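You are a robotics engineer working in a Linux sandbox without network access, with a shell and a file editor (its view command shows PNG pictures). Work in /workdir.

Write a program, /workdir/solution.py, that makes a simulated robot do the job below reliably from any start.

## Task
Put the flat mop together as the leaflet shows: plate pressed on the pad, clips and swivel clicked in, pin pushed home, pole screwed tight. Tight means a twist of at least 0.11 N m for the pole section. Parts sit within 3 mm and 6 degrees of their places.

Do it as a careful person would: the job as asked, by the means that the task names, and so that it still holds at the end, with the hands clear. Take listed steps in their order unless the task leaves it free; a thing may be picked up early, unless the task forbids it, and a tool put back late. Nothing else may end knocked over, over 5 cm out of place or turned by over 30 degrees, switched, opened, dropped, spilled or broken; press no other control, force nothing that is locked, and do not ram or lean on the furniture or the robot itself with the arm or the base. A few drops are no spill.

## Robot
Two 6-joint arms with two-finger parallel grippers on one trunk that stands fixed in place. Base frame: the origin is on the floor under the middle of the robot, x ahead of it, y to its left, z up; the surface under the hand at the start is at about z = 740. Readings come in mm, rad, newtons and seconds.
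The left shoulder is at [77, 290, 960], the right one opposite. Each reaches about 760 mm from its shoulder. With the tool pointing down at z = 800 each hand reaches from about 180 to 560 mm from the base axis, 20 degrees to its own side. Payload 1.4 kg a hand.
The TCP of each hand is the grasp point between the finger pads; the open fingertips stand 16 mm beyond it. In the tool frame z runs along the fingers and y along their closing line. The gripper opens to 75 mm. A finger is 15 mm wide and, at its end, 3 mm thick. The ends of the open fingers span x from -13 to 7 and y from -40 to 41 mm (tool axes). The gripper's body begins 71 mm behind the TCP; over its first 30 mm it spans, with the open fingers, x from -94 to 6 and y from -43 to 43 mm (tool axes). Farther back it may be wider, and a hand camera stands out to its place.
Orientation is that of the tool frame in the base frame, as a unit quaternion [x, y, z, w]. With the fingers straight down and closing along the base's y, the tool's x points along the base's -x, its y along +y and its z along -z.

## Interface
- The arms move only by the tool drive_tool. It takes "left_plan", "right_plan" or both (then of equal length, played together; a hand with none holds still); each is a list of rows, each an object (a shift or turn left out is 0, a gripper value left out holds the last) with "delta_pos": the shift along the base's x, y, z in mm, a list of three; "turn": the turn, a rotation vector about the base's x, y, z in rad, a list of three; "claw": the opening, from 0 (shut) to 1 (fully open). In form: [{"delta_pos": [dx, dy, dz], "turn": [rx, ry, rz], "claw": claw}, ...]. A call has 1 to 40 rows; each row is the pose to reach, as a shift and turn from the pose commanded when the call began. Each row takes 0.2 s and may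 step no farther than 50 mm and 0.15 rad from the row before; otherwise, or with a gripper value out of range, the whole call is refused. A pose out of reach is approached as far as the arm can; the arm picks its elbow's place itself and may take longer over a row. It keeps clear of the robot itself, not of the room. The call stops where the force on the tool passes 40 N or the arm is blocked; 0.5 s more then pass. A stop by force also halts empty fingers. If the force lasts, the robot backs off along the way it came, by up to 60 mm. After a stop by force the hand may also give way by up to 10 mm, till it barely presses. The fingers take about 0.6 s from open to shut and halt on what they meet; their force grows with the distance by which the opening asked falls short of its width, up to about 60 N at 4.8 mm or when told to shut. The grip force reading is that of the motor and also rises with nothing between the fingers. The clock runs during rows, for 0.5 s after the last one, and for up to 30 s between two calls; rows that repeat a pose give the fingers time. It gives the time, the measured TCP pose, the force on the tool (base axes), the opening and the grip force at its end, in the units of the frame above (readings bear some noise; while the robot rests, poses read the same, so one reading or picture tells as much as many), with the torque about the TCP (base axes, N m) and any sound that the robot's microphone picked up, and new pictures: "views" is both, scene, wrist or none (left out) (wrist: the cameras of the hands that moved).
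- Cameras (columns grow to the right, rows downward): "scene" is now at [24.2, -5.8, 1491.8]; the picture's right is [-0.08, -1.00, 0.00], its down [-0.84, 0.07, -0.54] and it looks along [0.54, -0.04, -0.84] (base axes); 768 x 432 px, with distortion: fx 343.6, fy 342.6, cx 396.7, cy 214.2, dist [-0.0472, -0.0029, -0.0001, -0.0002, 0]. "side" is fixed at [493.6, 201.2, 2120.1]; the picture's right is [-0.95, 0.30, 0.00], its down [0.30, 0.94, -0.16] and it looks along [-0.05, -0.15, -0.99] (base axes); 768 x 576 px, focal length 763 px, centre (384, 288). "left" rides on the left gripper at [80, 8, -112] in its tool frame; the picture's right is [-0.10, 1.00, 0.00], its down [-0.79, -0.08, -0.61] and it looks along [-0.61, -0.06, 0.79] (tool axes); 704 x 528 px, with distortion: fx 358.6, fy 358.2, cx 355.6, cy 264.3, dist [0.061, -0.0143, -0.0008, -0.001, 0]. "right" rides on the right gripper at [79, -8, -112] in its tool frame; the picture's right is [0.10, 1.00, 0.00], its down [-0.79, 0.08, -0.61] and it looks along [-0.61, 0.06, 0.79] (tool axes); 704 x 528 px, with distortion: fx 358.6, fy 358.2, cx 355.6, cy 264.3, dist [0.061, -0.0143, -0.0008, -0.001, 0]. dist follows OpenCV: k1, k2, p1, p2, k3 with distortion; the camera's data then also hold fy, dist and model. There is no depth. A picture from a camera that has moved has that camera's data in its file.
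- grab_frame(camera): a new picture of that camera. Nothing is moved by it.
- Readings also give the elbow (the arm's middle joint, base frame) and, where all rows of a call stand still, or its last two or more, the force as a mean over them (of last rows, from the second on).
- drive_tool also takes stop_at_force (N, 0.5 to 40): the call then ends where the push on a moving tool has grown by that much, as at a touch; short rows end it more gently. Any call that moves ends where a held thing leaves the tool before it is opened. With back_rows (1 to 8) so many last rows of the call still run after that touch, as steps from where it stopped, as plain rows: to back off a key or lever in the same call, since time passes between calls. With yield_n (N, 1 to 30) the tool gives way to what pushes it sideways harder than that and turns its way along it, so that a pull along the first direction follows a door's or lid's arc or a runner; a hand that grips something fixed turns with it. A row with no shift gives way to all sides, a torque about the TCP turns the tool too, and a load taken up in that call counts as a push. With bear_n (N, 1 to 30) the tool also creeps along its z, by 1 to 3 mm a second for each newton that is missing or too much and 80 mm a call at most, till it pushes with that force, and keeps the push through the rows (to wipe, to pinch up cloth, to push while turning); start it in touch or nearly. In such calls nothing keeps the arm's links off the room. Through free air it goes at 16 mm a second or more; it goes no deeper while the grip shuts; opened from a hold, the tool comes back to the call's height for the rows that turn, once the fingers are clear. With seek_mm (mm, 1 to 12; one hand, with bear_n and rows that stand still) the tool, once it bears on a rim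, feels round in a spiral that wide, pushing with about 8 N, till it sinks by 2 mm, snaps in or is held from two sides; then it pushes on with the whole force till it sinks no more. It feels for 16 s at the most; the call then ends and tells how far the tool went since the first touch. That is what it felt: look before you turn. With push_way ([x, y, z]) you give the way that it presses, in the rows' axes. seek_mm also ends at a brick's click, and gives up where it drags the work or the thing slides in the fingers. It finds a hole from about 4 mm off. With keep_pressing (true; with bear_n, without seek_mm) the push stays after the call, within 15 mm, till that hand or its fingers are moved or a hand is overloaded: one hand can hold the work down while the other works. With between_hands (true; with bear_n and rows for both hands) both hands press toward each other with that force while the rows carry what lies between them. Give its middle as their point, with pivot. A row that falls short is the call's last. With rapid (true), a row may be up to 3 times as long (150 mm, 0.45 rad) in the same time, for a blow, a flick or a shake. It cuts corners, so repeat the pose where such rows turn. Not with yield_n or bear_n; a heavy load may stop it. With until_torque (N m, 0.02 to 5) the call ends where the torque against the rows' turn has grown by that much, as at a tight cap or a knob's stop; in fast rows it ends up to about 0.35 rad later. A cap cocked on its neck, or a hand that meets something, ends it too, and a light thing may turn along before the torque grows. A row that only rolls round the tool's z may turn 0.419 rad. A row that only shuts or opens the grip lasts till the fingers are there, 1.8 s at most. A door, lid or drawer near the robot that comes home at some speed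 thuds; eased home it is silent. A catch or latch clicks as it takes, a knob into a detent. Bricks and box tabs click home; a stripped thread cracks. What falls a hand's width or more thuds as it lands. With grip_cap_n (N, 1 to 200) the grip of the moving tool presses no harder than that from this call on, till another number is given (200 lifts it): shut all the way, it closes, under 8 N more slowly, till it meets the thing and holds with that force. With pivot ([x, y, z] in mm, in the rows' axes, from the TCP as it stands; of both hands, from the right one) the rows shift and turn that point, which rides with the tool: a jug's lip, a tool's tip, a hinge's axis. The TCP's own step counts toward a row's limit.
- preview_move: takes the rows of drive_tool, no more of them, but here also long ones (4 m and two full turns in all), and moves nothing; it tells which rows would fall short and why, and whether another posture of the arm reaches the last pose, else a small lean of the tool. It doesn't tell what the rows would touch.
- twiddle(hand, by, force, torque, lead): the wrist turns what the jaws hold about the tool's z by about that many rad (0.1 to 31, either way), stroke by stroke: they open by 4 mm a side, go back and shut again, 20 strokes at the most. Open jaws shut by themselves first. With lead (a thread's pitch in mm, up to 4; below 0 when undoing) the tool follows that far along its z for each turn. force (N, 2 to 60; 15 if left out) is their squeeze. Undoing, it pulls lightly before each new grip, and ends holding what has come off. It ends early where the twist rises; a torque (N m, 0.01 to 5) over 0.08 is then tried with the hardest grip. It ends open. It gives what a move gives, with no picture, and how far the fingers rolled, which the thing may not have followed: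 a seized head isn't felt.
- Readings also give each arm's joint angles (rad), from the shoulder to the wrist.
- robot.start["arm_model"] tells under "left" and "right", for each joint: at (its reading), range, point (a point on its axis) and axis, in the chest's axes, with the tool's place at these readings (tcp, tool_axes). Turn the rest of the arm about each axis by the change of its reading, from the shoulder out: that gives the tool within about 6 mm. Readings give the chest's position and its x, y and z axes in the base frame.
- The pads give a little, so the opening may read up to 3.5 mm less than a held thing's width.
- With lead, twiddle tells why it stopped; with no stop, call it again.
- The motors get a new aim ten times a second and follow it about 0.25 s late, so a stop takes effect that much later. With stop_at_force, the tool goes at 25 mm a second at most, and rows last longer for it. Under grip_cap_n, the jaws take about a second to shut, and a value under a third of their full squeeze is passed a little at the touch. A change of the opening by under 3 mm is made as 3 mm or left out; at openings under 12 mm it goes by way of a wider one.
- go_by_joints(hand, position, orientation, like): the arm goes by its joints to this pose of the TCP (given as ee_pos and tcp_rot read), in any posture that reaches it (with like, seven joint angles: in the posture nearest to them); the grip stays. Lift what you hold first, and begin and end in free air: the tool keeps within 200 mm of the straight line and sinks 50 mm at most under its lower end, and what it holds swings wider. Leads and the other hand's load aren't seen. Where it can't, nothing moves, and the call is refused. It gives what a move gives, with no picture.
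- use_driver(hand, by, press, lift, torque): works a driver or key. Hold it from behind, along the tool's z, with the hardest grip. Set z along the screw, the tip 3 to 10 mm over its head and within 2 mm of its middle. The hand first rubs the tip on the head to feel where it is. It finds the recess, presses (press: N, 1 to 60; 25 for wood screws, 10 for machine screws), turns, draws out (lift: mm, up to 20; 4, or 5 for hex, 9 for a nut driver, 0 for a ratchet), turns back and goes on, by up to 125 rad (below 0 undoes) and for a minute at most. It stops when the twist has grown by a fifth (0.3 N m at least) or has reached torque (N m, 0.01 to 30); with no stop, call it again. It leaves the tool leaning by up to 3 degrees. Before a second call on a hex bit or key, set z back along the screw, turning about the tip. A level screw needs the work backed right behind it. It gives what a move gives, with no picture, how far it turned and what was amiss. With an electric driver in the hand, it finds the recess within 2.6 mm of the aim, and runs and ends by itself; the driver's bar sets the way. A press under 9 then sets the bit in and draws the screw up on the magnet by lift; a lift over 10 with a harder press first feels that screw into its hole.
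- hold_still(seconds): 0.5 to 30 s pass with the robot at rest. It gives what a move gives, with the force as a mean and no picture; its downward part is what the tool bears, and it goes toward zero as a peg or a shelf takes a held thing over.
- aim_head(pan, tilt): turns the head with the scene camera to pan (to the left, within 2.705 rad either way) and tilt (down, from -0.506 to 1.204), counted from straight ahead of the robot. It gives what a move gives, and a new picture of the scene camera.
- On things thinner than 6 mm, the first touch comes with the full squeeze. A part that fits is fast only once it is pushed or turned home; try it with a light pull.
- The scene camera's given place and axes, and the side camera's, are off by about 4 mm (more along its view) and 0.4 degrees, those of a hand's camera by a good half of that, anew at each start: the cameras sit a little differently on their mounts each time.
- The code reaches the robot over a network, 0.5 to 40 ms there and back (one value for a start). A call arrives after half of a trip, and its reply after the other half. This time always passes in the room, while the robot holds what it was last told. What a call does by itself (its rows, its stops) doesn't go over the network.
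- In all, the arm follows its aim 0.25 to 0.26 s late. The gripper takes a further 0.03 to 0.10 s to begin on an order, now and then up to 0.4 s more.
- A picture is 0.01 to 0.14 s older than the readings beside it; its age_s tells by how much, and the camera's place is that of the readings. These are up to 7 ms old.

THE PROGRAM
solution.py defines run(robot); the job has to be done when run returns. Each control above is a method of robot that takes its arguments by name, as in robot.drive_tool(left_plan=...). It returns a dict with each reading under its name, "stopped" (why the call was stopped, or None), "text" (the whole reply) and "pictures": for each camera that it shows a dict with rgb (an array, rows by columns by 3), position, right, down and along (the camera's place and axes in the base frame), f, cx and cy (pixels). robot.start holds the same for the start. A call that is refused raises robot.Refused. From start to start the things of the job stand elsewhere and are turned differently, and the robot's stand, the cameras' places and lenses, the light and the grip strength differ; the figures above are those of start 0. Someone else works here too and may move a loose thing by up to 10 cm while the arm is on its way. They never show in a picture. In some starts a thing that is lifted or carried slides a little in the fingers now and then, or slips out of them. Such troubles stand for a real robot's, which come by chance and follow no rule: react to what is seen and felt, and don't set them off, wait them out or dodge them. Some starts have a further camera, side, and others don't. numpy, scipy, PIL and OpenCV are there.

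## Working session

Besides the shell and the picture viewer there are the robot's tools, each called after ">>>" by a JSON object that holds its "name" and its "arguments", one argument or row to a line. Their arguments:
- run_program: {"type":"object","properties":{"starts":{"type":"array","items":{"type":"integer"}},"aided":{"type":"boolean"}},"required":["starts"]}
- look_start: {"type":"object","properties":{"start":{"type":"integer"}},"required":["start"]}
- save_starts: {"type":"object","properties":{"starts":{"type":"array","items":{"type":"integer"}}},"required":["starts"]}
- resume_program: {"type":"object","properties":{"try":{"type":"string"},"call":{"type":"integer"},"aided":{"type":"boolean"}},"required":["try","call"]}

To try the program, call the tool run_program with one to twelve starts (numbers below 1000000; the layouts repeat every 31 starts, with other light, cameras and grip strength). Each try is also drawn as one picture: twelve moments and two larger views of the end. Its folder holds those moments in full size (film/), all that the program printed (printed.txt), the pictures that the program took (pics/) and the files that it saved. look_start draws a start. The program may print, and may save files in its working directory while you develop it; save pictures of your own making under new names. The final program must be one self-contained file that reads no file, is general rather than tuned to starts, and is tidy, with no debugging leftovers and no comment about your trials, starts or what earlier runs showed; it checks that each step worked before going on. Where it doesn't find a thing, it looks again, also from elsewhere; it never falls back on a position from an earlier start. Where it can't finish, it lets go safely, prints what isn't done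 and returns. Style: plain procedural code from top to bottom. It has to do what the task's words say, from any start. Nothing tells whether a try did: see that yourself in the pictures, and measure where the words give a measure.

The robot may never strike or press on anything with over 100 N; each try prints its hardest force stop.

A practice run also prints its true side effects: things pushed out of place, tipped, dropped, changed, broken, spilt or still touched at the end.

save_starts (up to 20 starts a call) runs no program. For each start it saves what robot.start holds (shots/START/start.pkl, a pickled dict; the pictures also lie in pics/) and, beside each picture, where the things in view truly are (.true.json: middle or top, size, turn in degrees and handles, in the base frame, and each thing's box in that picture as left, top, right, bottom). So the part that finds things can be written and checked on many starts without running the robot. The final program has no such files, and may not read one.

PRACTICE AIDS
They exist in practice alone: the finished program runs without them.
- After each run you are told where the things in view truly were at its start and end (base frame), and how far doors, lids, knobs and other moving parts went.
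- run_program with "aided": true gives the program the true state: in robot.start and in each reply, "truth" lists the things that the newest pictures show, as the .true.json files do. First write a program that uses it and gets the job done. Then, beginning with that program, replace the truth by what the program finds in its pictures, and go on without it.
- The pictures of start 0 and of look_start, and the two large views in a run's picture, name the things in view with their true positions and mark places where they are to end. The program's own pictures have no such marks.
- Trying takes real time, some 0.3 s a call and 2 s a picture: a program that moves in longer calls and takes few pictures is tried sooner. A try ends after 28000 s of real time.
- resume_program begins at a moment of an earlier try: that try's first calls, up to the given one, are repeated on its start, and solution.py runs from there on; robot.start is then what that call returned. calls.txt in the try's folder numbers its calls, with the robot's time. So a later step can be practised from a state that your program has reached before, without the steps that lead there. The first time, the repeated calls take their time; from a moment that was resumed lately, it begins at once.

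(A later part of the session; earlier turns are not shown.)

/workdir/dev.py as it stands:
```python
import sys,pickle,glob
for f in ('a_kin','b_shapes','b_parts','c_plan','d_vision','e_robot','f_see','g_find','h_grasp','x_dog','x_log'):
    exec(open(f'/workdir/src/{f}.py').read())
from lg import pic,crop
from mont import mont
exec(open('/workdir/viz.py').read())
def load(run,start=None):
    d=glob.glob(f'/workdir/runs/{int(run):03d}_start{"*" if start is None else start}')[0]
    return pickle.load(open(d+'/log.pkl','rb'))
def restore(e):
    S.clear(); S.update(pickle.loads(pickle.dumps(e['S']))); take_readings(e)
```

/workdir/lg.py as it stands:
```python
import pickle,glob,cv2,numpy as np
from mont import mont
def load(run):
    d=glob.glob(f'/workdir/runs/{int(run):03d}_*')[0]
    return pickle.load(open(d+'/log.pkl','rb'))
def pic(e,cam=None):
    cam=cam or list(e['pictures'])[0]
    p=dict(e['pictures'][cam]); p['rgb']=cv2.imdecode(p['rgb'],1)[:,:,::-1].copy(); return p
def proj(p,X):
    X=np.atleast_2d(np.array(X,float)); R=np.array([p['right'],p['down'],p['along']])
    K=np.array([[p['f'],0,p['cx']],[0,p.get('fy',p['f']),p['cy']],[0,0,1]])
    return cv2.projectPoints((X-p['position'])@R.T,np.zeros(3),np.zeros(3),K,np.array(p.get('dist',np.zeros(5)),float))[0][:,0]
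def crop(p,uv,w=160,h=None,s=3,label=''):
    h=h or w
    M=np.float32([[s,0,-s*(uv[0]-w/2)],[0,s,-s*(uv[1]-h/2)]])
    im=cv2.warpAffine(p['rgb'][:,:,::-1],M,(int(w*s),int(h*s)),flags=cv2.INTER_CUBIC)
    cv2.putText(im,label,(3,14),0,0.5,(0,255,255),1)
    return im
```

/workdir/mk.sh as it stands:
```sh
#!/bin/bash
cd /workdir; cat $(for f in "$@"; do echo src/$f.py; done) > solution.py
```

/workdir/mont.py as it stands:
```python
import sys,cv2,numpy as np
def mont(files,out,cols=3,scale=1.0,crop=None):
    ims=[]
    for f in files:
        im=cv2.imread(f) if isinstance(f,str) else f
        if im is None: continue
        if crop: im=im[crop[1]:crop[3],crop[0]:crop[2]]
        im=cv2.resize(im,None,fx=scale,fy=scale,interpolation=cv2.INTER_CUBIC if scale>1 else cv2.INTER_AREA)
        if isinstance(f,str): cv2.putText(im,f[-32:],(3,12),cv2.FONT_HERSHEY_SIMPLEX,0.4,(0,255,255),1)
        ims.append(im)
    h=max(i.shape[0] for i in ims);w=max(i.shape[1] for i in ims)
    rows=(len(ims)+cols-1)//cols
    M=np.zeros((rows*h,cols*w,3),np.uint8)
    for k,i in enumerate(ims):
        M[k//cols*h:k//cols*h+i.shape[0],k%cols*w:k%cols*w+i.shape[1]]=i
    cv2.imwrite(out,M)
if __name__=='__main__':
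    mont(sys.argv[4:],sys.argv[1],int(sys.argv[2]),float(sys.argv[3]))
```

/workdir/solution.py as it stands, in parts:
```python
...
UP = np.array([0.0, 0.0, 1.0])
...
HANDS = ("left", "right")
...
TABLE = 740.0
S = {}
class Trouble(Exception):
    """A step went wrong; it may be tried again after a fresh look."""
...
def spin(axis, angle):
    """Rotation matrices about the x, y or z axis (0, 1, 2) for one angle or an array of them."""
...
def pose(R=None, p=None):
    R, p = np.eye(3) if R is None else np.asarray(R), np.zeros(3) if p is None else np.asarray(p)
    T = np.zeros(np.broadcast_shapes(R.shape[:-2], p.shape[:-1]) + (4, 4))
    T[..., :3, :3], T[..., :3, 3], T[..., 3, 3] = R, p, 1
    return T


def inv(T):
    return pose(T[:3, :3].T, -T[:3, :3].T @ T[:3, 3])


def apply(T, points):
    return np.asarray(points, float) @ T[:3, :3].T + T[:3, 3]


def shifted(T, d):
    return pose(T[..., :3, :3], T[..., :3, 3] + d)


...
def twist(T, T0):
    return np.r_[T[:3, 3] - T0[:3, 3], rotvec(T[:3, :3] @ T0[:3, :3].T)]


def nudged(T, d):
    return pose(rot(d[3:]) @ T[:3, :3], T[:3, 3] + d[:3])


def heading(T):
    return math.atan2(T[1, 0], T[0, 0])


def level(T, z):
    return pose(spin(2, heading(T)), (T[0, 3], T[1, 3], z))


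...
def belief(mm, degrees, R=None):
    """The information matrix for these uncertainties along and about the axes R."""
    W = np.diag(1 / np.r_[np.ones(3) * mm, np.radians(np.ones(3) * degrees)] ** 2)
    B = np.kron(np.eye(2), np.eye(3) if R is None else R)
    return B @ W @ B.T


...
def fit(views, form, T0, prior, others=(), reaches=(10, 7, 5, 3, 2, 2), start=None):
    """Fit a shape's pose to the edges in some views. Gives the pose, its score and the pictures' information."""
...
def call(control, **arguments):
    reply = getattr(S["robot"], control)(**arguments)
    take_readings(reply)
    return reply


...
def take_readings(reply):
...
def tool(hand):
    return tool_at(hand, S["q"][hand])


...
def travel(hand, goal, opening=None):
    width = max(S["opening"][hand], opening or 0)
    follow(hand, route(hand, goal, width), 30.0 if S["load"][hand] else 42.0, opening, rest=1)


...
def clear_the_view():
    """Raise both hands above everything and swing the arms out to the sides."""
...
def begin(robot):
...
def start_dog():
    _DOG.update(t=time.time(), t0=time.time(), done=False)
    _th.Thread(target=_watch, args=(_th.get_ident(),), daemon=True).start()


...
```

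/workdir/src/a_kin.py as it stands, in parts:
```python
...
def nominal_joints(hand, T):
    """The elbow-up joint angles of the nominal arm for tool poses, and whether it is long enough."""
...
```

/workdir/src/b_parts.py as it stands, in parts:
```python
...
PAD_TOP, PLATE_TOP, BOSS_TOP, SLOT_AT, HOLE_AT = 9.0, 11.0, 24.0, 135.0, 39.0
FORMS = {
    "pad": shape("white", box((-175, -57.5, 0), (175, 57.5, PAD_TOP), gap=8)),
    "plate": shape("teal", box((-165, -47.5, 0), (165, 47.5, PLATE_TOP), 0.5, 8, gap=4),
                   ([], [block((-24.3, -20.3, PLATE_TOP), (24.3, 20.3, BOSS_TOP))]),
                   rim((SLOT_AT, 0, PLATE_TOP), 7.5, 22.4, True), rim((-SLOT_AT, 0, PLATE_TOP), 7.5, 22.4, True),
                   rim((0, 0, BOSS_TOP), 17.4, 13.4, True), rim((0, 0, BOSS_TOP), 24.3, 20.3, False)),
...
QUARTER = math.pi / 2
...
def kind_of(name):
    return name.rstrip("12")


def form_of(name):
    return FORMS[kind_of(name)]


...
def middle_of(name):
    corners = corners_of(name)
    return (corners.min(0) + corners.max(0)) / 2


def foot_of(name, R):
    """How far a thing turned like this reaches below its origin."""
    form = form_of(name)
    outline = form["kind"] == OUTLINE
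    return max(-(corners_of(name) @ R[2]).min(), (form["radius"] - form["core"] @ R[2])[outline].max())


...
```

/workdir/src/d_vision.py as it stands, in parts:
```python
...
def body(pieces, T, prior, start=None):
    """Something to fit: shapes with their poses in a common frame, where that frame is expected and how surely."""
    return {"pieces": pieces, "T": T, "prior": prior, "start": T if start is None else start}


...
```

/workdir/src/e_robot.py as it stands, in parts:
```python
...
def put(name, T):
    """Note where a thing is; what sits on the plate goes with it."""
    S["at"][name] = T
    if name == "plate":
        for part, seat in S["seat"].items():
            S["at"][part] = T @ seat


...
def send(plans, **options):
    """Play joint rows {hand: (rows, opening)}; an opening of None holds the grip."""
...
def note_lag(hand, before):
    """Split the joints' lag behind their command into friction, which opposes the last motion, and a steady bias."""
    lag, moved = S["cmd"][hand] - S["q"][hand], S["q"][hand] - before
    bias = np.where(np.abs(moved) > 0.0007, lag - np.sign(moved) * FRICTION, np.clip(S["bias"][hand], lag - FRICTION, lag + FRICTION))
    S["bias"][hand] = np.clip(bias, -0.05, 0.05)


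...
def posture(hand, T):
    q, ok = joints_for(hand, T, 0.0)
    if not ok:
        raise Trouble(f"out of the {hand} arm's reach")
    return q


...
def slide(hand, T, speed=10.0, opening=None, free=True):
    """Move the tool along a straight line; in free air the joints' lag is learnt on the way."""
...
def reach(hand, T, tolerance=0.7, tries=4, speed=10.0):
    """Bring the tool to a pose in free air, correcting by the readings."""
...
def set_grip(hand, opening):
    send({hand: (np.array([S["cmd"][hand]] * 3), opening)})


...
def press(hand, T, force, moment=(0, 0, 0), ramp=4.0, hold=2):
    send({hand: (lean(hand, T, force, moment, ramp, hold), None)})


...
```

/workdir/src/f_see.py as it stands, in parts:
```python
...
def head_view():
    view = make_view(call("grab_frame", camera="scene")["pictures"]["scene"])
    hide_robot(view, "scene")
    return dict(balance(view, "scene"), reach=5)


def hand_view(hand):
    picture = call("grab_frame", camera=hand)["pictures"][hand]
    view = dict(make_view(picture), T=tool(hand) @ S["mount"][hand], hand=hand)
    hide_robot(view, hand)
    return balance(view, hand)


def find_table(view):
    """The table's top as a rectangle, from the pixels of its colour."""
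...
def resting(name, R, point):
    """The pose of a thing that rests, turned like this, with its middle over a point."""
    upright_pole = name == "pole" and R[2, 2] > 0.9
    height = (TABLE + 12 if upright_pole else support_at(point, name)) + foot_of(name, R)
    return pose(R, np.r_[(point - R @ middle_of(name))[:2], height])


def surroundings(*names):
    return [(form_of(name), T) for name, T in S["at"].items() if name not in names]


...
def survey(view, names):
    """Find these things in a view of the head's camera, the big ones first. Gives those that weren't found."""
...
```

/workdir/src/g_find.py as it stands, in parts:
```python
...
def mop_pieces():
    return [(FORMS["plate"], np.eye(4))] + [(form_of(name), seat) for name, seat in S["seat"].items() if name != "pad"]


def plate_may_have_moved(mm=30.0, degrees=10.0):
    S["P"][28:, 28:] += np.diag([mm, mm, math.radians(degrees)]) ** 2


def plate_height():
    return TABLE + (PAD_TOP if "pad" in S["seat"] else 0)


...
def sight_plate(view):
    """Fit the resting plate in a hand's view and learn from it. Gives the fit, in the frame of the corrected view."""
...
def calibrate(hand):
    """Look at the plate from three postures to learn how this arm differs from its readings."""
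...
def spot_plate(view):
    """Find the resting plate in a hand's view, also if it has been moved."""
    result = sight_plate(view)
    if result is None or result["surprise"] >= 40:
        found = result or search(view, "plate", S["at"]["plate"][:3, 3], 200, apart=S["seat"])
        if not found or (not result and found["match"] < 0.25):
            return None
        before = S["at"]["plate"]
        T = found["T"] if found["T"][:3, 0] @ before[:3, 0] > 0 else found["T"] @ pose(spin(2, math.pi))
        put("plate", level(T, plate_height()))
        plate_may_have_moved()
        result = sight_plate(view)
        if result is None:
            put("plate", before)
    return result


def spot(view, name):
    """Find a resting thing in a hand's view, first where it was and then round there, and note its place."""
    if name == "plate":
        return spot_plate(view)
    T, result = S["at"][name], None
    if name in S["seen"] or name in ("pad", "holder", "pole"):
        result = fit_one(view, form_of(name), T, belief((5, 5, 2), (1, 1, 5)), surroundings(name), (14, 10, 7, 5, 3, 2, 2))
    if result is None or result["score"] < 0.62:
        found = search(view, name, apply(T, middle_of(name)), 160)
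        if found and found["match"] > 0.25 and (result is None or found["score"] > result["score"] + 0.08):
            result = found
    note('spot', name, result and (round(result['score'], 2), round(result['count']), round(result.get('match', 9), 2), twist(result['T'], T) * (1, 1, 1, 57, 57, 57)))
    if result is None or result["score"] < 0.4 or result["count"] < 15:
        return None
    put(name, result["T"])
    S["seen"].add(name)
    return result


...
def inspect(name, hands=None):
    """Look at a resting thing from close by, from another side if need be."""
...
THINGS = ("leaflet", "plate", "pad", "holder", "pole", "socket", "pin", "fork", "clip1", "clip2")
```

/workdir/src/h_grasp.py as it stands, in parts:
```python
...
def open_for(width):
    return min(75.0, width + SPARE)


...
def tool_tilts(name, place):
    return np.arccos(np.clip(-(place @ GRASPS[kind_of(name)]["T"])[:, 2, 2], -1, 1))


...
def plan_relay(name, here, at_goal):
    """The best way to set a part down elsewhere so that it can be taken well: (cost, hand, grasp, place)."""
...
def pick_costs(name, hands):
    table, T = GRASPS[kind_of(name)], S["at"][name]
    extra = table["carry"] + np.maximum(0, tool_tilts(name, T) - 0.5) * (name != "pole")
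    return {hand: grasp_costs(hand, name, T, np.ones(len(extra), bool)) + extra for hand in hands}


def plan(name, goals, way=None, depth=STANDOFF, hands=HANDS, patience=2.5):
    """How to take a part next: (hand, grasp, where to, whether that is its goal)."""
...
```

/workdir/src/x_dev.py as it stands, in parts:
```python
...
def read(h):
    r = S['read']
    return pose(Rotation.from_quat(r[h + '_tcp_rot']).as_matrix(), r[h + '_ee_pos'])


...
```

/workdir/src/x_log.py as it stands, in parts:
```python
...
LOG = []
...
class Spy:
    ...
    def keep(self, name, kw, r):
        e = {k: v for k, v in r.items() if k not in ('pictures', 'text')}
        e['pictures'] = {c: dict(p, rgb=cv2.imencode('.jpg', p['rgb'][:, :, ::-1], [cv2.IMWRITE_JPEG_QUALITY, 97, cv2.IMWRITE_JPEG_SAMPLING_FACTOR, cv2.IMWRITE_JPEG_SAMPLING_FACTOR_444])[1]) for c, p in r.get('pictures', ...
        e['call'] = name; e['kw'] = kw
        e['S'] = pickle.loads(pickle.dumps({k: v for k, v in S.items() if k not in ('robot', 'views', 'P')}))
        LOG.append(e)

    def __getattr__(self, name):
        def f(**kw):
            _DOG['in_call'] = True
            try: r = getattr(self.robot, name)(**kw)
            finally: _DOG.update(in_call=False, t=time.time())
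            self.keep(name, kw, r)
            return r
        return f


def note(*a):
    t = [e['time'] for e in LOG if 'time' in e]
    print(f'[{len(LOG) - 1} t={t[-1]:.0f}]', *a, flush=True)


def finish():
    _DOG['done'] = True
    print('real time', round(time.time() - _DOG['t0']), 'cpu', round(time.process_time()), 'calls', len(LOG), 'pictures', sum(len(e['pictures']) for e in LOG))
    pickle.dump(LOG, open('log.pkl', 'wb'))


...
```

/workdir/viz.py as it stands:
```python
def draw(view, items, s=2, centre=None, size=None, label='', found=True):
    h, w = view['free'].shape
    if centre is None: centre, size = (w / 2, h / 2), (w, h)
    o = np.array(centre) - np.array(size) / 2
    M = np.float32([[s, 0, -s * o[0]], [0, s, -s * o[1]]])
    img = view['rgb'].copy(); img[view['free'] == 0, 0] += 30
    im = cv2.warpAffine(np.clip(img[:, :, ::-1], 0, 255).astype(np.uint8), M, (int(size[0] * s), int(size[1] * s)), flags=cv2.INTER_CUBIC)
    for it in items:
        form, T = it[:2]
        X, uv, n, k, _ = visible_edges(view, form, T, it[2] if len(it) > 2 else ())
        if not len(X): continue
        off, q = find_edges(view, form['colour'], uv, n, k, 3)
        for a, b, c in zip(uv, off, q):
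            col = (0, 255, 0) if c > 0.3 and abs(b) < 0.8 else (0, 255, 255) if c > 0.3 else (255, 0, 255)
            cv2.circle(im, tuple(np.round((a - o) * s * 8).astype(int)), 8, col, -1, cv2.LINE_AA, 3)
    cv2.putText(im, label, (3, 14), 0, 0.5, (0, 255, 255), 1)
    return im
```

```bash
cd /workdir; python3 - <<'EOF'
s=open('src/b_parts.py').read()
s=s.replace('''def foot_of(''','''def twins(name, T):
    """The poses in which a thing looks just as it does in this one."""
    turns = spin(1, np.arange(4) * QUARTER) if name == "pin" else spin(2, np.arange(0, 2 * math.pi, math.pi / (18 if name == "pole" else 1)))
    return T @ pose(turns)


def nearest_twin(name, T, like):
    return max(twins(name, T), key=lambda U: np.trace(U[:3, :3].T @ like[:3, :3]))


def foot_of(''')
open('src/b_parts.py','w').write(s)
s=open('src/g_find.py').read()
s=s.replace('''        T = found["T"] if found["T"][:3, 0] @ before[:3, 0] > 0 else found["T"] @ pose(spin(2, math.pi))
        put("plate", level(T, plate_height()))''','''        put("plate", level(nearest_twin("plate", found["T"], before), plate_height()))''')
s=s.replace('''            result = found
''','''            result = dict(found, T=nearest_twin(name, found["T"], T))
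''')
open('src/g_find.py','w').write(s)
s=open('src/x_log.py').read()
s=s.replace("if k not in ('robot', 'views', 'P')","if k not in ('robot', 'views')")
s=s.replace('''            self.keep(name, kw, r)
''','''            self.keep(name, kw, r)
            extra = {k: v for k, v in r.items() if k not in self.start and k not in ('stopped', 'text', 'taken', 'pictures', 'truth')}
            if extra or r.get('stopped'): note('REPLY', name, r.get('stopped'), extra)
''')
s+='''

def truly(*names):
    r = [e for e in LOG if e.get('truth')]
    return [(t['name'], t['centre'], t['yaw'], t['tilt']) for t in r[-1]['truth'] if any(n in t['name'] for n in names)] if r else ''


def D(d):
    return np.asarray(d) * (1, 1, 1, 57.3, 57.3, 57.3)


def resume_state(robot):
    import base64, zlib
    S.clear(); S.update(pickle.loads(zlib.decompress(base64.b64decode(STATE)))); S['robot'] = robot; take_readings(robot.start)
'''
open('src/x_log.py','w').write(s)
EOF
cat > src/i_handle.py <<'EOF'


# ---------------------------------------------------------------- taking, carrying and setting down


def grip_prior(hand, name):
    return belief((1.5, 0.7, 1.5), (3, 3, 3) if name in ("socket", "pole") else (1.2, 3, 1.2), tool(hand)[:3, :3])


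def held_body(hand):
    name = S["load"][hand][0]
    return body(mop_pieces() if name == "plate" else [(form_of(name), np.eye(4))], S["at"][name], grip_prior(hand, name))


def note_grip(hand, T):
    S["load"][hand] = (S["load"][hand][0], inv(tool(hand)) @ T)
    put(S["load"][hand][0], T)


def check_grip(hand):
    if not -5 < S["opening"][hand] - S["width"][hand] < 2.5:
        raise Trouble(f"the {hand} hand doesn't hold the {kind_of(S['load'][hand][0])}")


def look_at_load(hand, view):
    name, held = S["load"][hand][0], held_body(hand)
    others = surroundings(name, *(S["seat"] if name == "plate" else ()))
    result = fit([view], [held], others, (14, 10, 7, 5, 3, 2, 2))[0]
    for _ in range(8):
        if result["score"] < 0.55:
            start = nudged(held["T"], S["rng"].multivariate_normal(np.zeros(6), 8 * np.linalg.inv(held["prior"])))
            again = fit([view], [dict(held, prior=held["prior"] / 16, start=start)], others, (20, 14, 10, 7, 5, 3, 2, 2))[0]
            result = again if again["score"] > result["score"] + 0.08 else result
    note('load', name, round(result['score'], 2), round(result['count']), D(twist(inv(tool(hand)) @ result['T'], S['load'][hand][1])))
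    if result["score"] < 0.3:
        raise Trouble(f"the {kind_of(name)} doesn't sit well in the fingers")
    note_grip(hand, result["T"])


def take(hand, name, grasp):
    table = GRASPS[kind_of(name)]
    G, width = table["T"][grasp], table["width"][grasp]
    T = S["at"][name] @ G
    travel(hand, posture(hand, shifted(T, -STANDOFF * T[:3, 2])), open_for(width))
    for standoff in (16.0, 0.0):
        result = spot(hand_view(hand), name)
        if result is None:
            S["seen"].discard(name)
            raise Trouble(f"the {kind_of(name)} isn't where it was seen")
        d, T = twist(result["T"] @ G, T), result["T"] @ G
        if np.linalg.norm(d[:3]) > 14 or np.linalg.norm(d[3:]) > 0.2:
            raise Trouble(f"the {kind_of(name)} lies otherwise than it seemed")
        lowest = apply(T, [(x, y, 15) for x in (-4.6, 6.6) for y in (-width / 2, width / 2)])[:, 2].min()
        T = shifted(T, UP * max(0, TABLE + 2.5 - lowest))
        reach(hand, shifted(T, -standoff * T[:3, 2]), 2.0 if standoff else 1.0, 1 if standoff else 3)
    note('at grasp', D(twist(tool(hand), T)))
    set_grip(hand, 0.0)
    grip = inv(tool(hand)) @ result["T"]
    grip[1, 3] -= (grip @ G)[1, 3]
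    S["load"][hand], S["width"][hand] = (name, grip), width
    S["seen"].discard(name)
    note('gripped', name, S['opening'][hand], width)
    check_grip(hand)
    slide(hand, shifted(tool(hand), UP * (36 if name == "pole" else 22)), free=False)
    note_lag(hand, S["q"][hand])
    check_grip(hand)
    look_at_load(hand, hand_view(hand))


def tool_for(hand, place):
    return place @ inv(S["load"][hand][1])


def carry(hand, place):
    travel(hand, posture(hand, tool_for(hand, place)))
    check_grip(hand)


def let_go(hand, away=None):
    """Open the fingers without dragging the part and back the hand off."""
    name, width = S["load"][hand][0], S["width"][hand]
    S["load"][hand] = None
    set_grip(hand, min(75.0, width + 16))
    S["bias"][hand] = np.zeros(6)
    T = tool(hand)
    slide(hand, shifted(T, -STANDOFF * T[:3, 2] if away is None else away))
    if name == "plate":
        put("plate", level(S["at"]["plate"], plate_height()))
        plate_may_have_moved(5, 2)


def set_down(hand, place):
    name = S["load"][hand][0]
    carry(hand, shifted(place, 22 * UP))
    look_at_load(hand, hand_view(hand))
    reach(hand, tool_for(hand, shifted(place, 4 * UP)), 1.0, 2)
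    slide(hand, tool_for(hand, shifted(place, -3 * UP)), 3.0, free=False)
    note('set down', name, D(twist(S['at'][name], place)))
    let_go(hand)
    put(name, resting(name, place[:3, :3], apply(S["at"][name], middle_of(name))) if name != "plate" else S["at"][name])
    S["seen"].add(name)
    spot(hand_view(hand), name)


def fetch(name, goals, way=None, depth=STANDOFF, hands=HANDS):
    """Take a part so that it can go to one of its goals, setting it down to take it anew if need be."""
    for _ in range(5):
        if name not in S["seen"] and name != "plate":
            inspect(name)
        hand, grasp, place, last = plan(name, goals(), way, depth, hands)
        note('plan', name, hand, 'final' if last else 'relay', GRASPS[kind_of(name)]['width'][grasp], 'tilts', np.degrees([tool_tilts(name, S['at'][name])[grasp], tool_tilts(name, place)[grasp]]), place[:3, 3])
        take(hand, name, grasp)
        if last:
            return hand, place
        set_down(hand, place)
    raise Trouble(f"no good grasp on the {kind_of(name)}")


def move_aside(name):
    inspect(name)
    _, hand, grasp, place = plan_relay(name, pick_costs(name, HANDS), {})
    if hand is None:
        raise Trouble(f"the {kind_of(name)} can't be moved aside")
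    take(hand, name, grasp)
    set_down(hand, place)
EOF
cat > src/j_steps.py <<'EOF'


# ---------------------------------------------------------------- the steps of the leaflet

FORK_SEAT = pose(None, (0, 0, PLATE_TOP))
SEATS = {"clip": [pose(None, (s * SLOT_AT, 0, PLATE_TOP - 7.8)) for s in (1, -1)], "fork": [FORK_SEAT],
         "socket": [shifted(FORK_SEAT, (HOLE_AT - 14) * UP)],
         "pin": [pose(spin(2, a)) @ pose(None, (0, -13, PLATE_TOP + HOLE_AT)) for a in (0, math.pi)],
         "pole": [shifted(FORK_SEAT, (HOLE_AT + 70 - 20) * UP)]}


def prepare():
    clear_the_view()
    call("aim_head", pan=0.0, tilt=1.0)
    view = head_view()
    find_table(view)
    missing = survey(view, THINGS)
    note('survey', missing, S['dbg'])
    plate_may_have_moved(2.0, 0.5)
    for hand in HANDS:
        calibrate(hand)
    note('x', (S['x'][:28] * np.tile(np.r_[1, 1, 1, [57.3] * 11], 2)).round(1))


def lay_plate():
    inspect("pad")
    hand, goal = fetch("plate", lambda: twins("plate", shifted(level(S["at"]["pad"], TABLE), PAD_TOP * UP)))
    seat = inv(level(S["at"]["pad"], TABLE)) @ goal
    carry(hand, shifted(goal, 20 * UP))
    for height in (5, 5, 4):
        views = [hand_view(hand), dict(head_view(), loose=belief(6, 0.5))]
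        plate, pad = fit(views, [held_body(hand), body([(FORMS["pad"], np.eye(4))], S["at"]["pad"], belief((3, 3, 1.5), (0.3, 0.3, 0.8)))],
                         surroundings("plate", "pad"))
        note_grip(hand, plate["T"])
        goal = pad["T"] @ seat
        note('hover', round(plate['score'], 2), round(pad['score'], 2), D(twist(plate['T'], goal)), np.sqrt(np.diag(pad['cov']))[:3], truly('pad', 'plate'))
        note('reach', reach(hand, tool_for(hand, shifted(goal, height * UP))))
    slide(hand, tool_for(hand, shifted(goal, -2 * UP)), 2.0, free=False)
    hand_view(hand)
    note('down', D(twist(S['at']['plate'], goal)), S['force'][hand], truly('pad', 'plate'))
    T = tool(hand)
    for force in (5, 10, 15, 20, 25, 30):
        press(hand, T, -force * UP)
        note('press', force, D(twist(tool(hand), T)), S['force'][hand])
    press(hand, T, 0 * UP, ramp=8)
    hand_view(hand)
    note('pressed', truly('pad', 'plate'))
    S["seat"]["pad"] = inv(seat)
    slide(hand, shifted(tool(hand), 25 * UP), free=False)
    hand_view(hand); head_view()
    note('lifted', truly('pad', 'plate'))
    set_down(hand, pose(spin(2, math.copysign(QUARTER, heading(S["at"]["plate"]))), (385, 10, TABLE + PAD_TOP)))


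def sight_seat(hand, seat):
    """Measure the held part and the mop in one picture. Gives the part's goal as that picture shows it."""
    view, name = hand_view(hand), S["load"][hand][0]
    sight_plate(view)
    held, mop = fit([view], [held_body(hand), body(mop_pieces(), S["at"]["plate"], belief((2.5, 2.5, 2), (0.4, 0.4, 0.7)))],
                    surroundings(name, "plate", *S["seat"]))
    note_grip(hand, held["T"])
    note('seat', name, round(held['score'], 2), round(mop['score'], 2), D(twist(held['T'], mop['T'] @ seat)), 'sd', np.sqrt(np.diag(held['cov']))[:3], np.sqrt(np.diag(mop['cov']))[:3])
    return mop["T"] @ seat


def push_in(name, seats, depth):
    inspect("plate")
    hand, goal = fetch(name, lambda: [T for seat in seats for T in twins(name, S["at"]["plate"] @ seat)], depth=depth + 22)
    seat = min((T for seat in seats for T in twins(name, seat)), key=lambda T: np.abs(S["at"]["plate"] @ T - goal).sum())
    carry(hand, shifted(S["at"]["plate"] @ seat, (depth + 20) * UP))
    for _ in range(3):
        goal = sight_seat(hand, seat)
        for k in range(4):
            m = reach(hand, tool_for(hand, shifted(goal, (depth + 2.5) * UP)), 0.5, 1)
            note('  reach', round(m, 2))
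            if m < 0.5: break
    goal = sight_seat(hand, seat)
    slide(hand, tool_for(hand, goal), 2.0, free=False)
    note('down', D(twist(S['at'][name], goal)), S['force'][hand])
    goal = sight_seat(hand, seat)
    for force in (4, 8, 12, 16, 20, 25, 30):
        T = tool_for(hand, shifted(goal, UP * (S["at"][name][2, 3] - goal[2, 3]) / 2))
        press(hand, T, -force * UP)
        note('press', force, D(twist(S['at'][name], goal)), S['force'][hand])
    press(hand, tool(hand), 0 * UP, ramp=8)
    sight_seat(hand, seat)
    note(truly('plate', kind_of(name)))
    let_go(hand)
    S["seat"][name] = seat
    put("plate", S["at"]["plate"])
    plate_may_have_moved(2, 0.5)
    return seat
EOF
cat > src/e5.py <<'EOF'


def run(robot):
    start_dog(); robot = Spy(robot); begin(robot); S['width'] = {}
    try:
        prepare()
        lay_plate()
        seat = push_in("clip1", SEATS["clip"], 8)
        push_in("clip2", [T for T in SEATS["clip"] if T[0, 3] * seat[0, 3] < 0], 8)
        push_in("fork", SEATS["fork"], 13)
    except Trouble as e:
        note('TROUBLE', e)
    finally:
        finish()
EOF
cat > b.sh <<'EOF'
#!/bin/bash
cd /workdir; ./mk.sh a_kin b_shapes b_parts c_plan d_vision e_robot f_see g_find h_grasp i_handle j_steps x_dog x_log "$@"; python3 -m py_compile solution.py && python3 -m pyflakes solution.py 2>/dev/null | head
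EOF
chmod +x b.sh; ./b.sh e5; grep -n "while" solution.py; python3 -c "import pyflakes" 
```

```text
1411:    """Places on the table, well apart from each other, where a part may be set down for a while."""
1704:    while not _DOG.get('done'):Traceback (most recent call last):
  File "<string>", line 1, in <module>
    import pyflakes
ModuleNotFoundError: No module named 'pyflakes'
```

>>> {"name": "run_program", "arguments": {
  "starts": [13],
  "aided": true
}}

```text
start 13: the program ran to its end; ended at 118 s after 76 calls; force stops 0; side effects: none; picture: runs/009_start13/film.png
truly, at the start (base frame, mm): mop pad middle [401.0, -52.0, 744.0], turned -90.0 degrees; mop plate middle [245.0, -15.0, 752.0], turned 78.0 degrees; pole socket middle [337.0, -328.0, 782.0], turned 21.0 degrees; hinge pin middle [314.0, -385.0, 748.0], turned 109.0 degrees; end clip middle [257.0, 278.0, 751.0], turned 169.0 degrees; end clip middle [443.0, 195.0, 751.0], turned -16.0 degrees; swivel fork middle [401.0, 316.0, 753.0], turned -98.0 degrees; pole section middle [442.0, -468.0, 885.0], turned -94.0 degrees; mop parts holder middle [444.0, -428.0, 758.0], turned -94.0 degrees
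truly, at the end (base frame, mm): mop pad middle [386.0, 15.0, 756.0], turned -89.0 degrees; mop plate middle [388.0, 17.0, 773.0], turned 90.0 degrees; pole socket middle [337.0, -328.0, 782.0], turned 21.0 degrees; hinge pin middle [314.0, -385.0, 748.0], turned 109.0 degrees; end clip middle [257.0, 278.0, 751.0], turned 169.0 degrees; end clip middle [444.0, 199.0, 753.0], turned -16.0 degrees; swivel fork middle [401.0, 316.0, 753.0], turned -98.0 degrees; pole section middle [442.0, -468.0, 885.0], turned -94.0 degrees
REPLY drive_tool None {'left_mean force': [0.02, 0.21, 0.49], 'right_mean force': [1.47, 0.52, 21.38], "right joints allow a turn about the tool's z of": [2.967, -1.222]}
[53 t=79] press 25 [-2.53  0.98 -6.53  0.09  1.18  0.11] [ 2.   0.  21.5]
[54 t=80] REPLY drive_tool None {'left_mean force': [0.26, 0.3, 0.36], 'right_mean force': [1.37, 0.69, 25.1], "right joints allow a turn about the tool's z of": [2.967, -1.222]}
[54 t=80] press 30 [-3.68 -0.57 -8.32  0.01  1.41 -0.02] [ 1.2  1.2 24.4]
[55 t=83] REPLY drive_tool None {'left_mean force': [-0.27, 0.22, 0.32], 'right_mean force': [-0.53, -0.61, -2.14], "right joints allow a turn about the tool's z of": [2.967, -1.222]}
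[56 t=83] pressed [('mop pad', [406.0, -49.0, 748.0], -90.0, 1), ('mop plate', [409.0, -46.0, 764.0], 90.0, 1)]
[57 t=84] REPLY drive_tool None {"right joints allow a turn about the tool's z of": [2.967, -1.222]}
[59 t=84] lifted [('mop pad', [407.0, -48.0, 769.0], -90.0, 1), ('mop plate', [410.0, -45.0, 786.0], 90.0, 1)]
[60 t=86] REPLY drive_tool None {"right joints allow a turn about the tool's z of": [2.793, -1.222]}
[61 t=86] load plate 0.62 93 [-0.09 -0.03  0.19  0.28  0.21  0.05]
[62 t=88] REPLY drive_tool None {"right joints allow a turn about the tool's z of": [2.793, -1.222]}
[63 t=89] REPLY drive_tool None {"right joints allow a turn about the tool's z of": [2.793, -1.222]}
[64 t=91] REPLY drive_tool None {"right joints allow a turn about the tool's z of": [2.793, -1.222]}
[64 t=91] set down plate [ 4.88  5.88  9.5   1.07 -1.19  0.06]
[65 t=93] REPLY drive_tool None {'left_mean force': [0.03, 0.57, 0.43], 'right_mean force': [0.26, 0.69, 7.99], "right joints allow a turn about the tool's z of": [2.793, -1.222]}
[66 t=95] REPLY drive_tool None {"right joints allow a turn about the tool's z of": [2.793, -1.222]}
[68 t=101] REPLY drive_tool None {"right joints allow a turn about the tool's z of": [2.094, -2.094]}
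[69 t=106] REPLY drive_tool None {"left joints allow a turn about the tool's z of": [1.745, -2.443]}
[71 t=109] REPLY drive_tool None {"left joints allow a turn about the tool's z of": [1.745, -2.269]}
[72 t=109] spot clip1 None
[73 t=113] REPLY drive_tool None {"left joints allow a turn about the tool's z of": [0.175, -4.014]}
[74 t=113] spot clip1 None
[75 t=118] REPLY drive_tool None {"left joints allow a turn about the tool's z of": [2.793, -1.396]}
[76 t=118] spot clip1 None
[76 t=118] TROUBLE the clip isn't where it was seen
real time 85 cpu 7 calls 77 pictures 32
```

```bash
cd /workdir; sed -i "s/'pictures', 'truth')}/'pictures', 'truth') and 'allow a turn' not in k and 'mean force' not in k}/" src/x_log.py; sed 's/"[a-z]* joints allow[^]]*]//; s/.[a-z]*_mean force.: [^]]*],* *//g' runs/009_start13/printed.txt | grep -v 'REPLY drive_tool None {}' | head -40 | cut -c1-330
```

```text
[1 t=2] REPLY drive_tool None {, "right joints allow a turn about the tool's z of": [1.222, -2.967]}
[2 t=7] REPLY drive_tool None {, "right joints allow a turn about the tool's z of": [2.094, -2.094]}
[4 t=8] survey [] {'leaflet': (0.92, np.float64(0.6)), 'plate': (0.78, np.float64(0.9)), 'pad': (0.81, np.float64(0.91)), 'holder': (0.56, np.float64(0.7)), 'pole': (0.68, np.float64(0.93)), 'socket': (0.66, np.float64(0.85)), 'pin': (0.68, np.float64(0.92)), 'fork': (0.84, np.float64(0.89)), 'clip1': (0.85, np.float64(0.95)), '
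[6 t=16] left calibrate (np.float64(0.94), np.float64(1.6))
[8 t=21] left calibrate (np.float64(0.79), np.float64(2.8))
[10 t=24] left calibrate (np.float64(0.83), np.float64(5.3))
[13 t=36] right calibrate (np.float64(0.94), np.float64(4.1))
[15 t=39] right calibrate (np.float64(0.91), np.float64(8.2))
[17 t=43] right calibrate (np.float64(0.8), np.float64(8.0))
[17 t=43] x [14.6 -0.2 -1.1 -0.  -0.4  0.4  0.4  0.4  1.7  0.9  0.5  0.   0.   0.7 14.8 -0.4 -1.2 -0.  -0.4  0.   0.6  0.7  2.5  1.  -2.3  0.   0.   0.6]
[19 t=45] spot pad (np.float64(0.48), 45, 9, array([-2.5 , -1.24,  1.27, -0.05, -0.34, -0.92]))
[19 t=45] plan plate right final 40.6 tilts [5. 5.] [402.97 -53.76 749.  ]
[26 t=55] at grasp [ 2.49 -2.79 -0.21 -0.15 -0.12 -0.07]
[27 t=56] gripped plate 40.3 40.6
[29 t=57] load plate 0.8 120 [ 0.39  0.04 -0.88  0.62 -0.13  0.13]
[32 t=61] hover 0.85 0.91 [ 2.5   8.3  27.23  0.88 -0.92 -0.2 ] [0.82 0.87 1.36] [('mop pad', [401.0, -52.0, 744.0], -90.0, 0), ('mop plate', [403.0, -43.0, 790.0], 90.0, 1)]
[34 t=63] reach 0.5000376028572475
[36 t=63] hover 0.78 0.68 [ 0.73 -2.09  7.39 -0.05  0.55 -0.52] [0.33 0.71 0.56] [('mop pad', [401.0, -52.0, 744.0], -90.0, 0), ('mop plate', [402.0, -53.0, 768.0], 90.0, 1)]
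[40 t=67] reach 4.083778906817129
[42 t=67] hover 0.73 0.49 [-3.15  0.43  1.71 -0.18  0.03  0.58] [0.22 0.7  0.48] [('mop pad', [401.0, -52.0, 744.0], -90.0, 0), ('mop plate', [399.0, -51.0, 763.0], 90.0, 0)]
[46 t=71] reach 1.4502064033563231
[48 t=73] down [ 2.79  1.97  2.02  0.2  -0.75 -0.11] [-1.2 -0.4 -0.3] [('mop pad', [401.0, -52.0, 744.0], -90.0, 0), ('mop plate', [404.0, -49.0, 763.0], 90.0, 1)]
[49 t=74] press 5 [-0.65 -0.55 -2.41  0.06  0.33 -0.08] [ 0.1 -0.5  2.5]
[50 t=75] press 10 [-1.04  0.11 -3.33  0.07  0.7  -0.04] [2.5 1.1 7.1]
[51 t=77] press 15 [-2.38  1.44 -4.73  0.1   1.    0.21] [ 0.8 -0.4 10.7]
[52 t=78] press 20 [-2.57  1.42 -5.67  0.11  1.08  0.17] [-1.8 -0.8 17.8]
[53 t=79] press 25 [-2.53  0.98 -6.53  0.09  1.18  0.11] [ 2.   0.  21.5]
[54 t=80] press 30 [-3.68 -0.57 -8.32  0.01  1.41 -0.02] [ 1.2  1.2 24.4]
[56 t=83] pressed [('mop pad', [406.0, -49.0, 748.0], -90.0, 1), ('mop plate', [409.0, -46.0, 764.0], 90.0, 1)]
[59 t=84] lifted [('mop pad', [407.0, -48.0, 769.0], -90.0, 1), ('mop plate', [410.0, -45.0, 786.0], 90.0, 1)]
[61 t=86] load plate 0.62 93 [-0.09 -0.03  0.19  0.28  0.21  0.05]
[64 t=91] set down plate [ 4.88  5.88  9.5   1.07 -1.19  0.06]
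[72 t=109] spot clip1 None
[74 t=113] spot clip1 None
[76 t=118] spot clip1 None
[76 t=118] TROUBLE the clip isn't where it was seen
real time 85 cpu 7 calls 77 pictures 32
```

View /workdir/runs/009_start13/film.png

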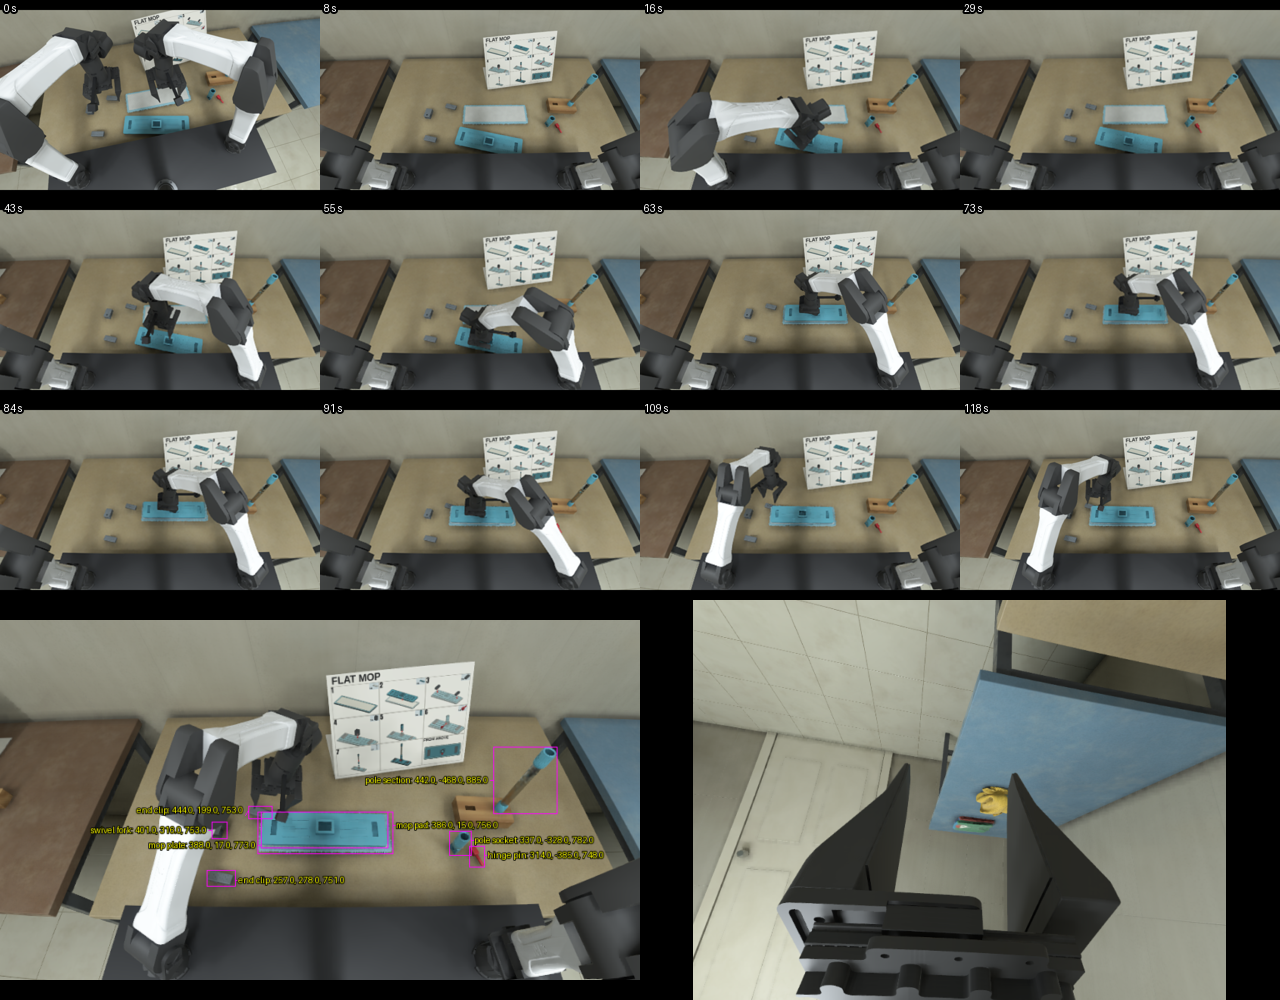

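```bash
cd /workdir; cat > t9.py <<'EOF'
exec(open('dev.py').read())
L=load(int(sys.argv[1])); h=sys.argv[2]
for i in range(int(sys.argv[3]),int(sys.argv[4])):
    e=L[i]
    if e['call']=='drive_tool' and h+'_plan' in e['kw']:
        aim=e['S']['aim'][h]; rows=np.array([nominal_joints(h,nudged(aim,np.r_[r['delta_pos'],r['turn']]))[0] for r in e['kw'][h+'_plan']])
        q0=e['S']['q'][h]; restore(e); q=S['q'][h]; d=np.degrees
        print(i,len(rows),'dcmd',d(rows[-1]-e['S']['cmd'][h]),'dq',d(q-q0),'lag',d(rows[-1]-q),'bias',d(e['S']['bias'][h]))
EOF
python3 t9.py 9 right 20 48
```

```text
20 19 dcmd [ 27.25 -11.19  45.22 -42.98   3.52 -97.85] dq [ 27.2  -11.8   45.03 -42.75   3.18 -97.04] lag [ 0.    0.97  0.29 -0.35 -0.03 -0.49] bias [ 0.16  0.08  0.5  -0.39 -0.71 -0.02]
22 6 dcmd [ 0.57  4.77  1.51 -5.71  1.68  0.38] dq [ 0.19  5.19  1.39 -5.81  0.95 -0.1 ] lag [ 0.39  0.55  0.41 -0.26  0.7  -0.  ] bias [-0.2   0.42 -0.11 -0.08  0.32 -0.84]
24 4 dcmd [ 0.97  1.96  0.75 -3.02  0.21  1.38] dq [ 1.32  1.97  0.43 -2.63  0.75  1.33] lag [ 0.04  0.54  0.73 -0.64  0.16  0.05] bias [ 0.59 -0.    0.01  0.01  0.35  0.35]
25 2 dcmd [-1.15 -0.01  0.32 -0.39 -1.24 -1.35] dq [-0.7   0.02  0.47 -0.51 -0.81 -0.66] lag [-0.42  0.51  0.57 -0.52 -0.27 -0.64] bias [-0.16 -0.01  0.33 -0.37 -0.19 -0.3 ]
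26 2 dcmd [-0.05 -1.1  -0.96  0.66  0.97  0.01] dq [-0.54 -0.12  0.11  0.04  0.42 -0.42] lag [ 0.07 -0.47 -0.49  0.1   0.29 -0.2 ] bias [-0.22 -0.01  0.17 -0.25  0.08 -0.29]
27 3 dcmd [ 0.  0. -0.  0.  0. -0.] dq [ 0.11  0.03 -0.11  0.29  0.1  -0.04] lag [-0.04 -0.5  -0.38 -0.19  0.19 -0.17] bias [ 0.27  0.08 -0.89 -0.17 -0.06  0.15]
28 5 dcmd [-0.04 -3.05 -2.13  4.59 -0.   -0.04] dq [-0.21 -2.41 -1.95  3.96 -0.11 -0.07] lag [ 0.14 -1.13 -0.57  0.44  0.29 -0.14] bias [ 0.27  0.08 -0.89 -0.17 -0.06  0.15]
30 13 dcmd [-19.89  12.8  -23.36  13.14  -2.93 -32.1 ] dq [-19.67  11.43 -23.92  13.62  -2.5  -31.8 ] lag [-0.08  0.25 -0.01 -0.04 -0.14 -0.44] bias [ 0.27 -0.58 -0.89  0.17 -0.06  0.15]
33 5 dcmd [-0.97  2.05  2.05 -2.76  0.04 -1.48] dq [-0.89  2.08  1.93 -2.56 -0.03 -1.65] lag [-0.15  0.22  0.11 -0.24 -0.07 -0.27] bias [-0.28 -0.3  -0.41  0.23 -0.49 -0.79]
34 2 dcmd [ 0.73 -1.13  0.12 -0.2   0.07  1.57] dq [ 0.31 -0.04  0.05 -0.18  0.09  1.08] lag [ 0.27 -0.88  0.19 -0.26 -0.1   0.22] bias [ 0.05 -0.33 -0.29  0.03 -0.42  0.08]
37 2 dcmd [ 0.45 -0.04  0.7  -1.11  0.31 -0.79] dq [ 0.37  0.05  0.33 -0.98 -0.02 -0.38] lag [ 0.34 -0.97  0.56 -0.4   0.23 -0.18] bias [ 0.07 -0.33 -0.21  0.01 -0.45 -0.13]
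38 2 dcmd [ 0.07 -1.19  0.37 -0.13  0.32  1.  ] dq [ 0.12 -0.83  0.94 -0.35  0.18  0.41] lag [ 0.3  -1.33 -0.   -0.18  0.38  0.4 ] bias [ 0.14 -1.52  0.16 -0.13 -0.12  0.17]
39 2 dcmd [-0.44  1.84 -1.37  0.76  0.15 -0.81] dq [-0.15 -0.   -0.6   0.4   0.12 -0.23] lag [ 0.    0.51 -0.77  0.18  0.4  -0.17] bias [ 0.1  -0.78 -0.4   0.09  0.03  0.05]
40 2 dcmd [ 0.51  0.74  0.83 -0.73  0.02  0.82] dq [ 0.33  0.9   0.61 -0.69  0.1   0.27] lag [ 0.18  0.34 -0.54  0.14  0.32  0.38] bias [ 0.2  -0.04 -0.37 -0.09  0.05  0.18]
43 2 dcmd [-0.8   0.07 -1.54  1.06 -0.8   0.19] dq [-0.49  0.1  -1.21  0.9  -0.39  0.18] lag [-0.12  0.31 -0.87  0.31 -0.09  0.4 ] bias [-0.02 -0.21 -0.94  0.41 -0.03  0.03]
44 2 dcmd [ 0.5  -1.13  1.27 -0.92  0.99  0.01] dq [ 0.3  -0.08  0.56 -0.56  0.33  0.2 ] lag [ 0.08 -0.74 -0.16 -0.05  0.57  0.21] bias [ 0.08 -0.24 -0.47  0.04  0.26  0.05]
45 2 dcmd [-0.6   1.15 -0.88  0.72 -0.74 -0.89] dq [-0.31  0.11 -0.04  0.43 -0.17 -0.15] lag [-0.21  0.3  -1.    0.24 -0.   -0.53] bias [-0.12 -0.19 -0.56  0.22  0.22 -0.14]
46 2 dcmd [ 0.51 -1.16 -0.04 -0.79  0.83 -0.04] dq [ 0.2  -0.16  0.06 -0.59  0.2  -0.43] lag [ 0.1  -0.71 -1.1   0.03  0.63 -0.14] bias [-0.01 -0.25 -0.6  -0.03  0.35 -0.18]
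47 6 dcmd [-0.08  1.86  0.23 -0.67 -0.07  1.1 ] dq [ 0.02  0.33 -0.04 -0.69  0.27  0.6 ] lag [-0.01  0.82 -0.83  0.06  0.29  0.36] bias [-0.1  -0.16 -1.5   0.3   0.28  0.21]
```

```bash
cd /workdir; cat > src/e6.py <<'EOF'


def run(robot):
    start_dog(); robot = Spy(robot); begin(robot)
    try:
        rng = np.random.default_rng(1)
        base = {h: S['q'][h].copy() for h in HANDS}
        for k in range(40):
            plans = {}
            for h in HANDS:
                step = np.radians(rng.uniform(-1.3, 1.3, 6)) * (rng.random(6) < 0.8) - 0.15 * (S['cmd'][h] - base[h])
                n = 1 if k < 20 else 5
                plans[h] = (np.array([S['cmd'][h] + step * (i + 1) / n for i in range(n)]), None)
            send(plans)
            call('hold_still', seconds=0.5); call('hold_still', seconds=1.0)
    finally:
        finish()
EOF
./b.sh e6
```

```text
(no output)
```

>>> {"name": "run_program", "arguments": {
  "starts": [13]
}}

```text
start 13: the program ran to its end; ended at 145 s after 120 calls; force stops 0; side effects: none; picture: runs/010_start13/film.png
truly, at the start (base frame, mm): mop pad middle [401.0, -52.0, 744.0], turned -90.0 degrees; mop plate middle [245.0, -15.0, 752.0], turned 78.0 degrees; pole socket middle [337.0, -328.0, 782.0], turned 21.0 degrees; hinge pin middle [314.0, -385.0, 748.0], turned 109.0 degrees; end clip middle [257.0, 278.0, 751.0], turned 169.0 degrees; end clip middle [443.0, 195.0, 751.0], turned -16.0 degrees; swivel fork middle [401.0, 316.0, 753.0], turned -98.0 degrees; pole section middle [442.0, -468.0, 885.0], turned -94.0 degrees; mop parts holder middle [444.0, -428.0, 758.0], turned -94.0 degrees
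truly, at the end (base frame, mm): mop pad middle [401.0, -52.0, 744.0], turned -90.0 degrees; mop plate middle [245.0, -15.0, 752.0], turned 78.0 degrees; pole socket middle [337.0, -328.0, 782.0], turned 21.0 degrees; hinge pin middle [314.0, -385.0, 748.0], turned 109.0 degrees; end clip middle [257.0, 278.0, 751.0], turned 169.0 degrees; end clip middle [443.0, 195.0, 751.0], turned -16.0 degrees; swivel fork middle [401.0, 316.0, 753.0], turned -98.0 degrees; pole section middle [442.0, -468.0, 885.0], turned -94.0 degrees; mop parts holder middle [444.0, -428.0, 758.0], turned -94.0 degrees
real time 63 cpu 2 calls 121 pictures 4
```

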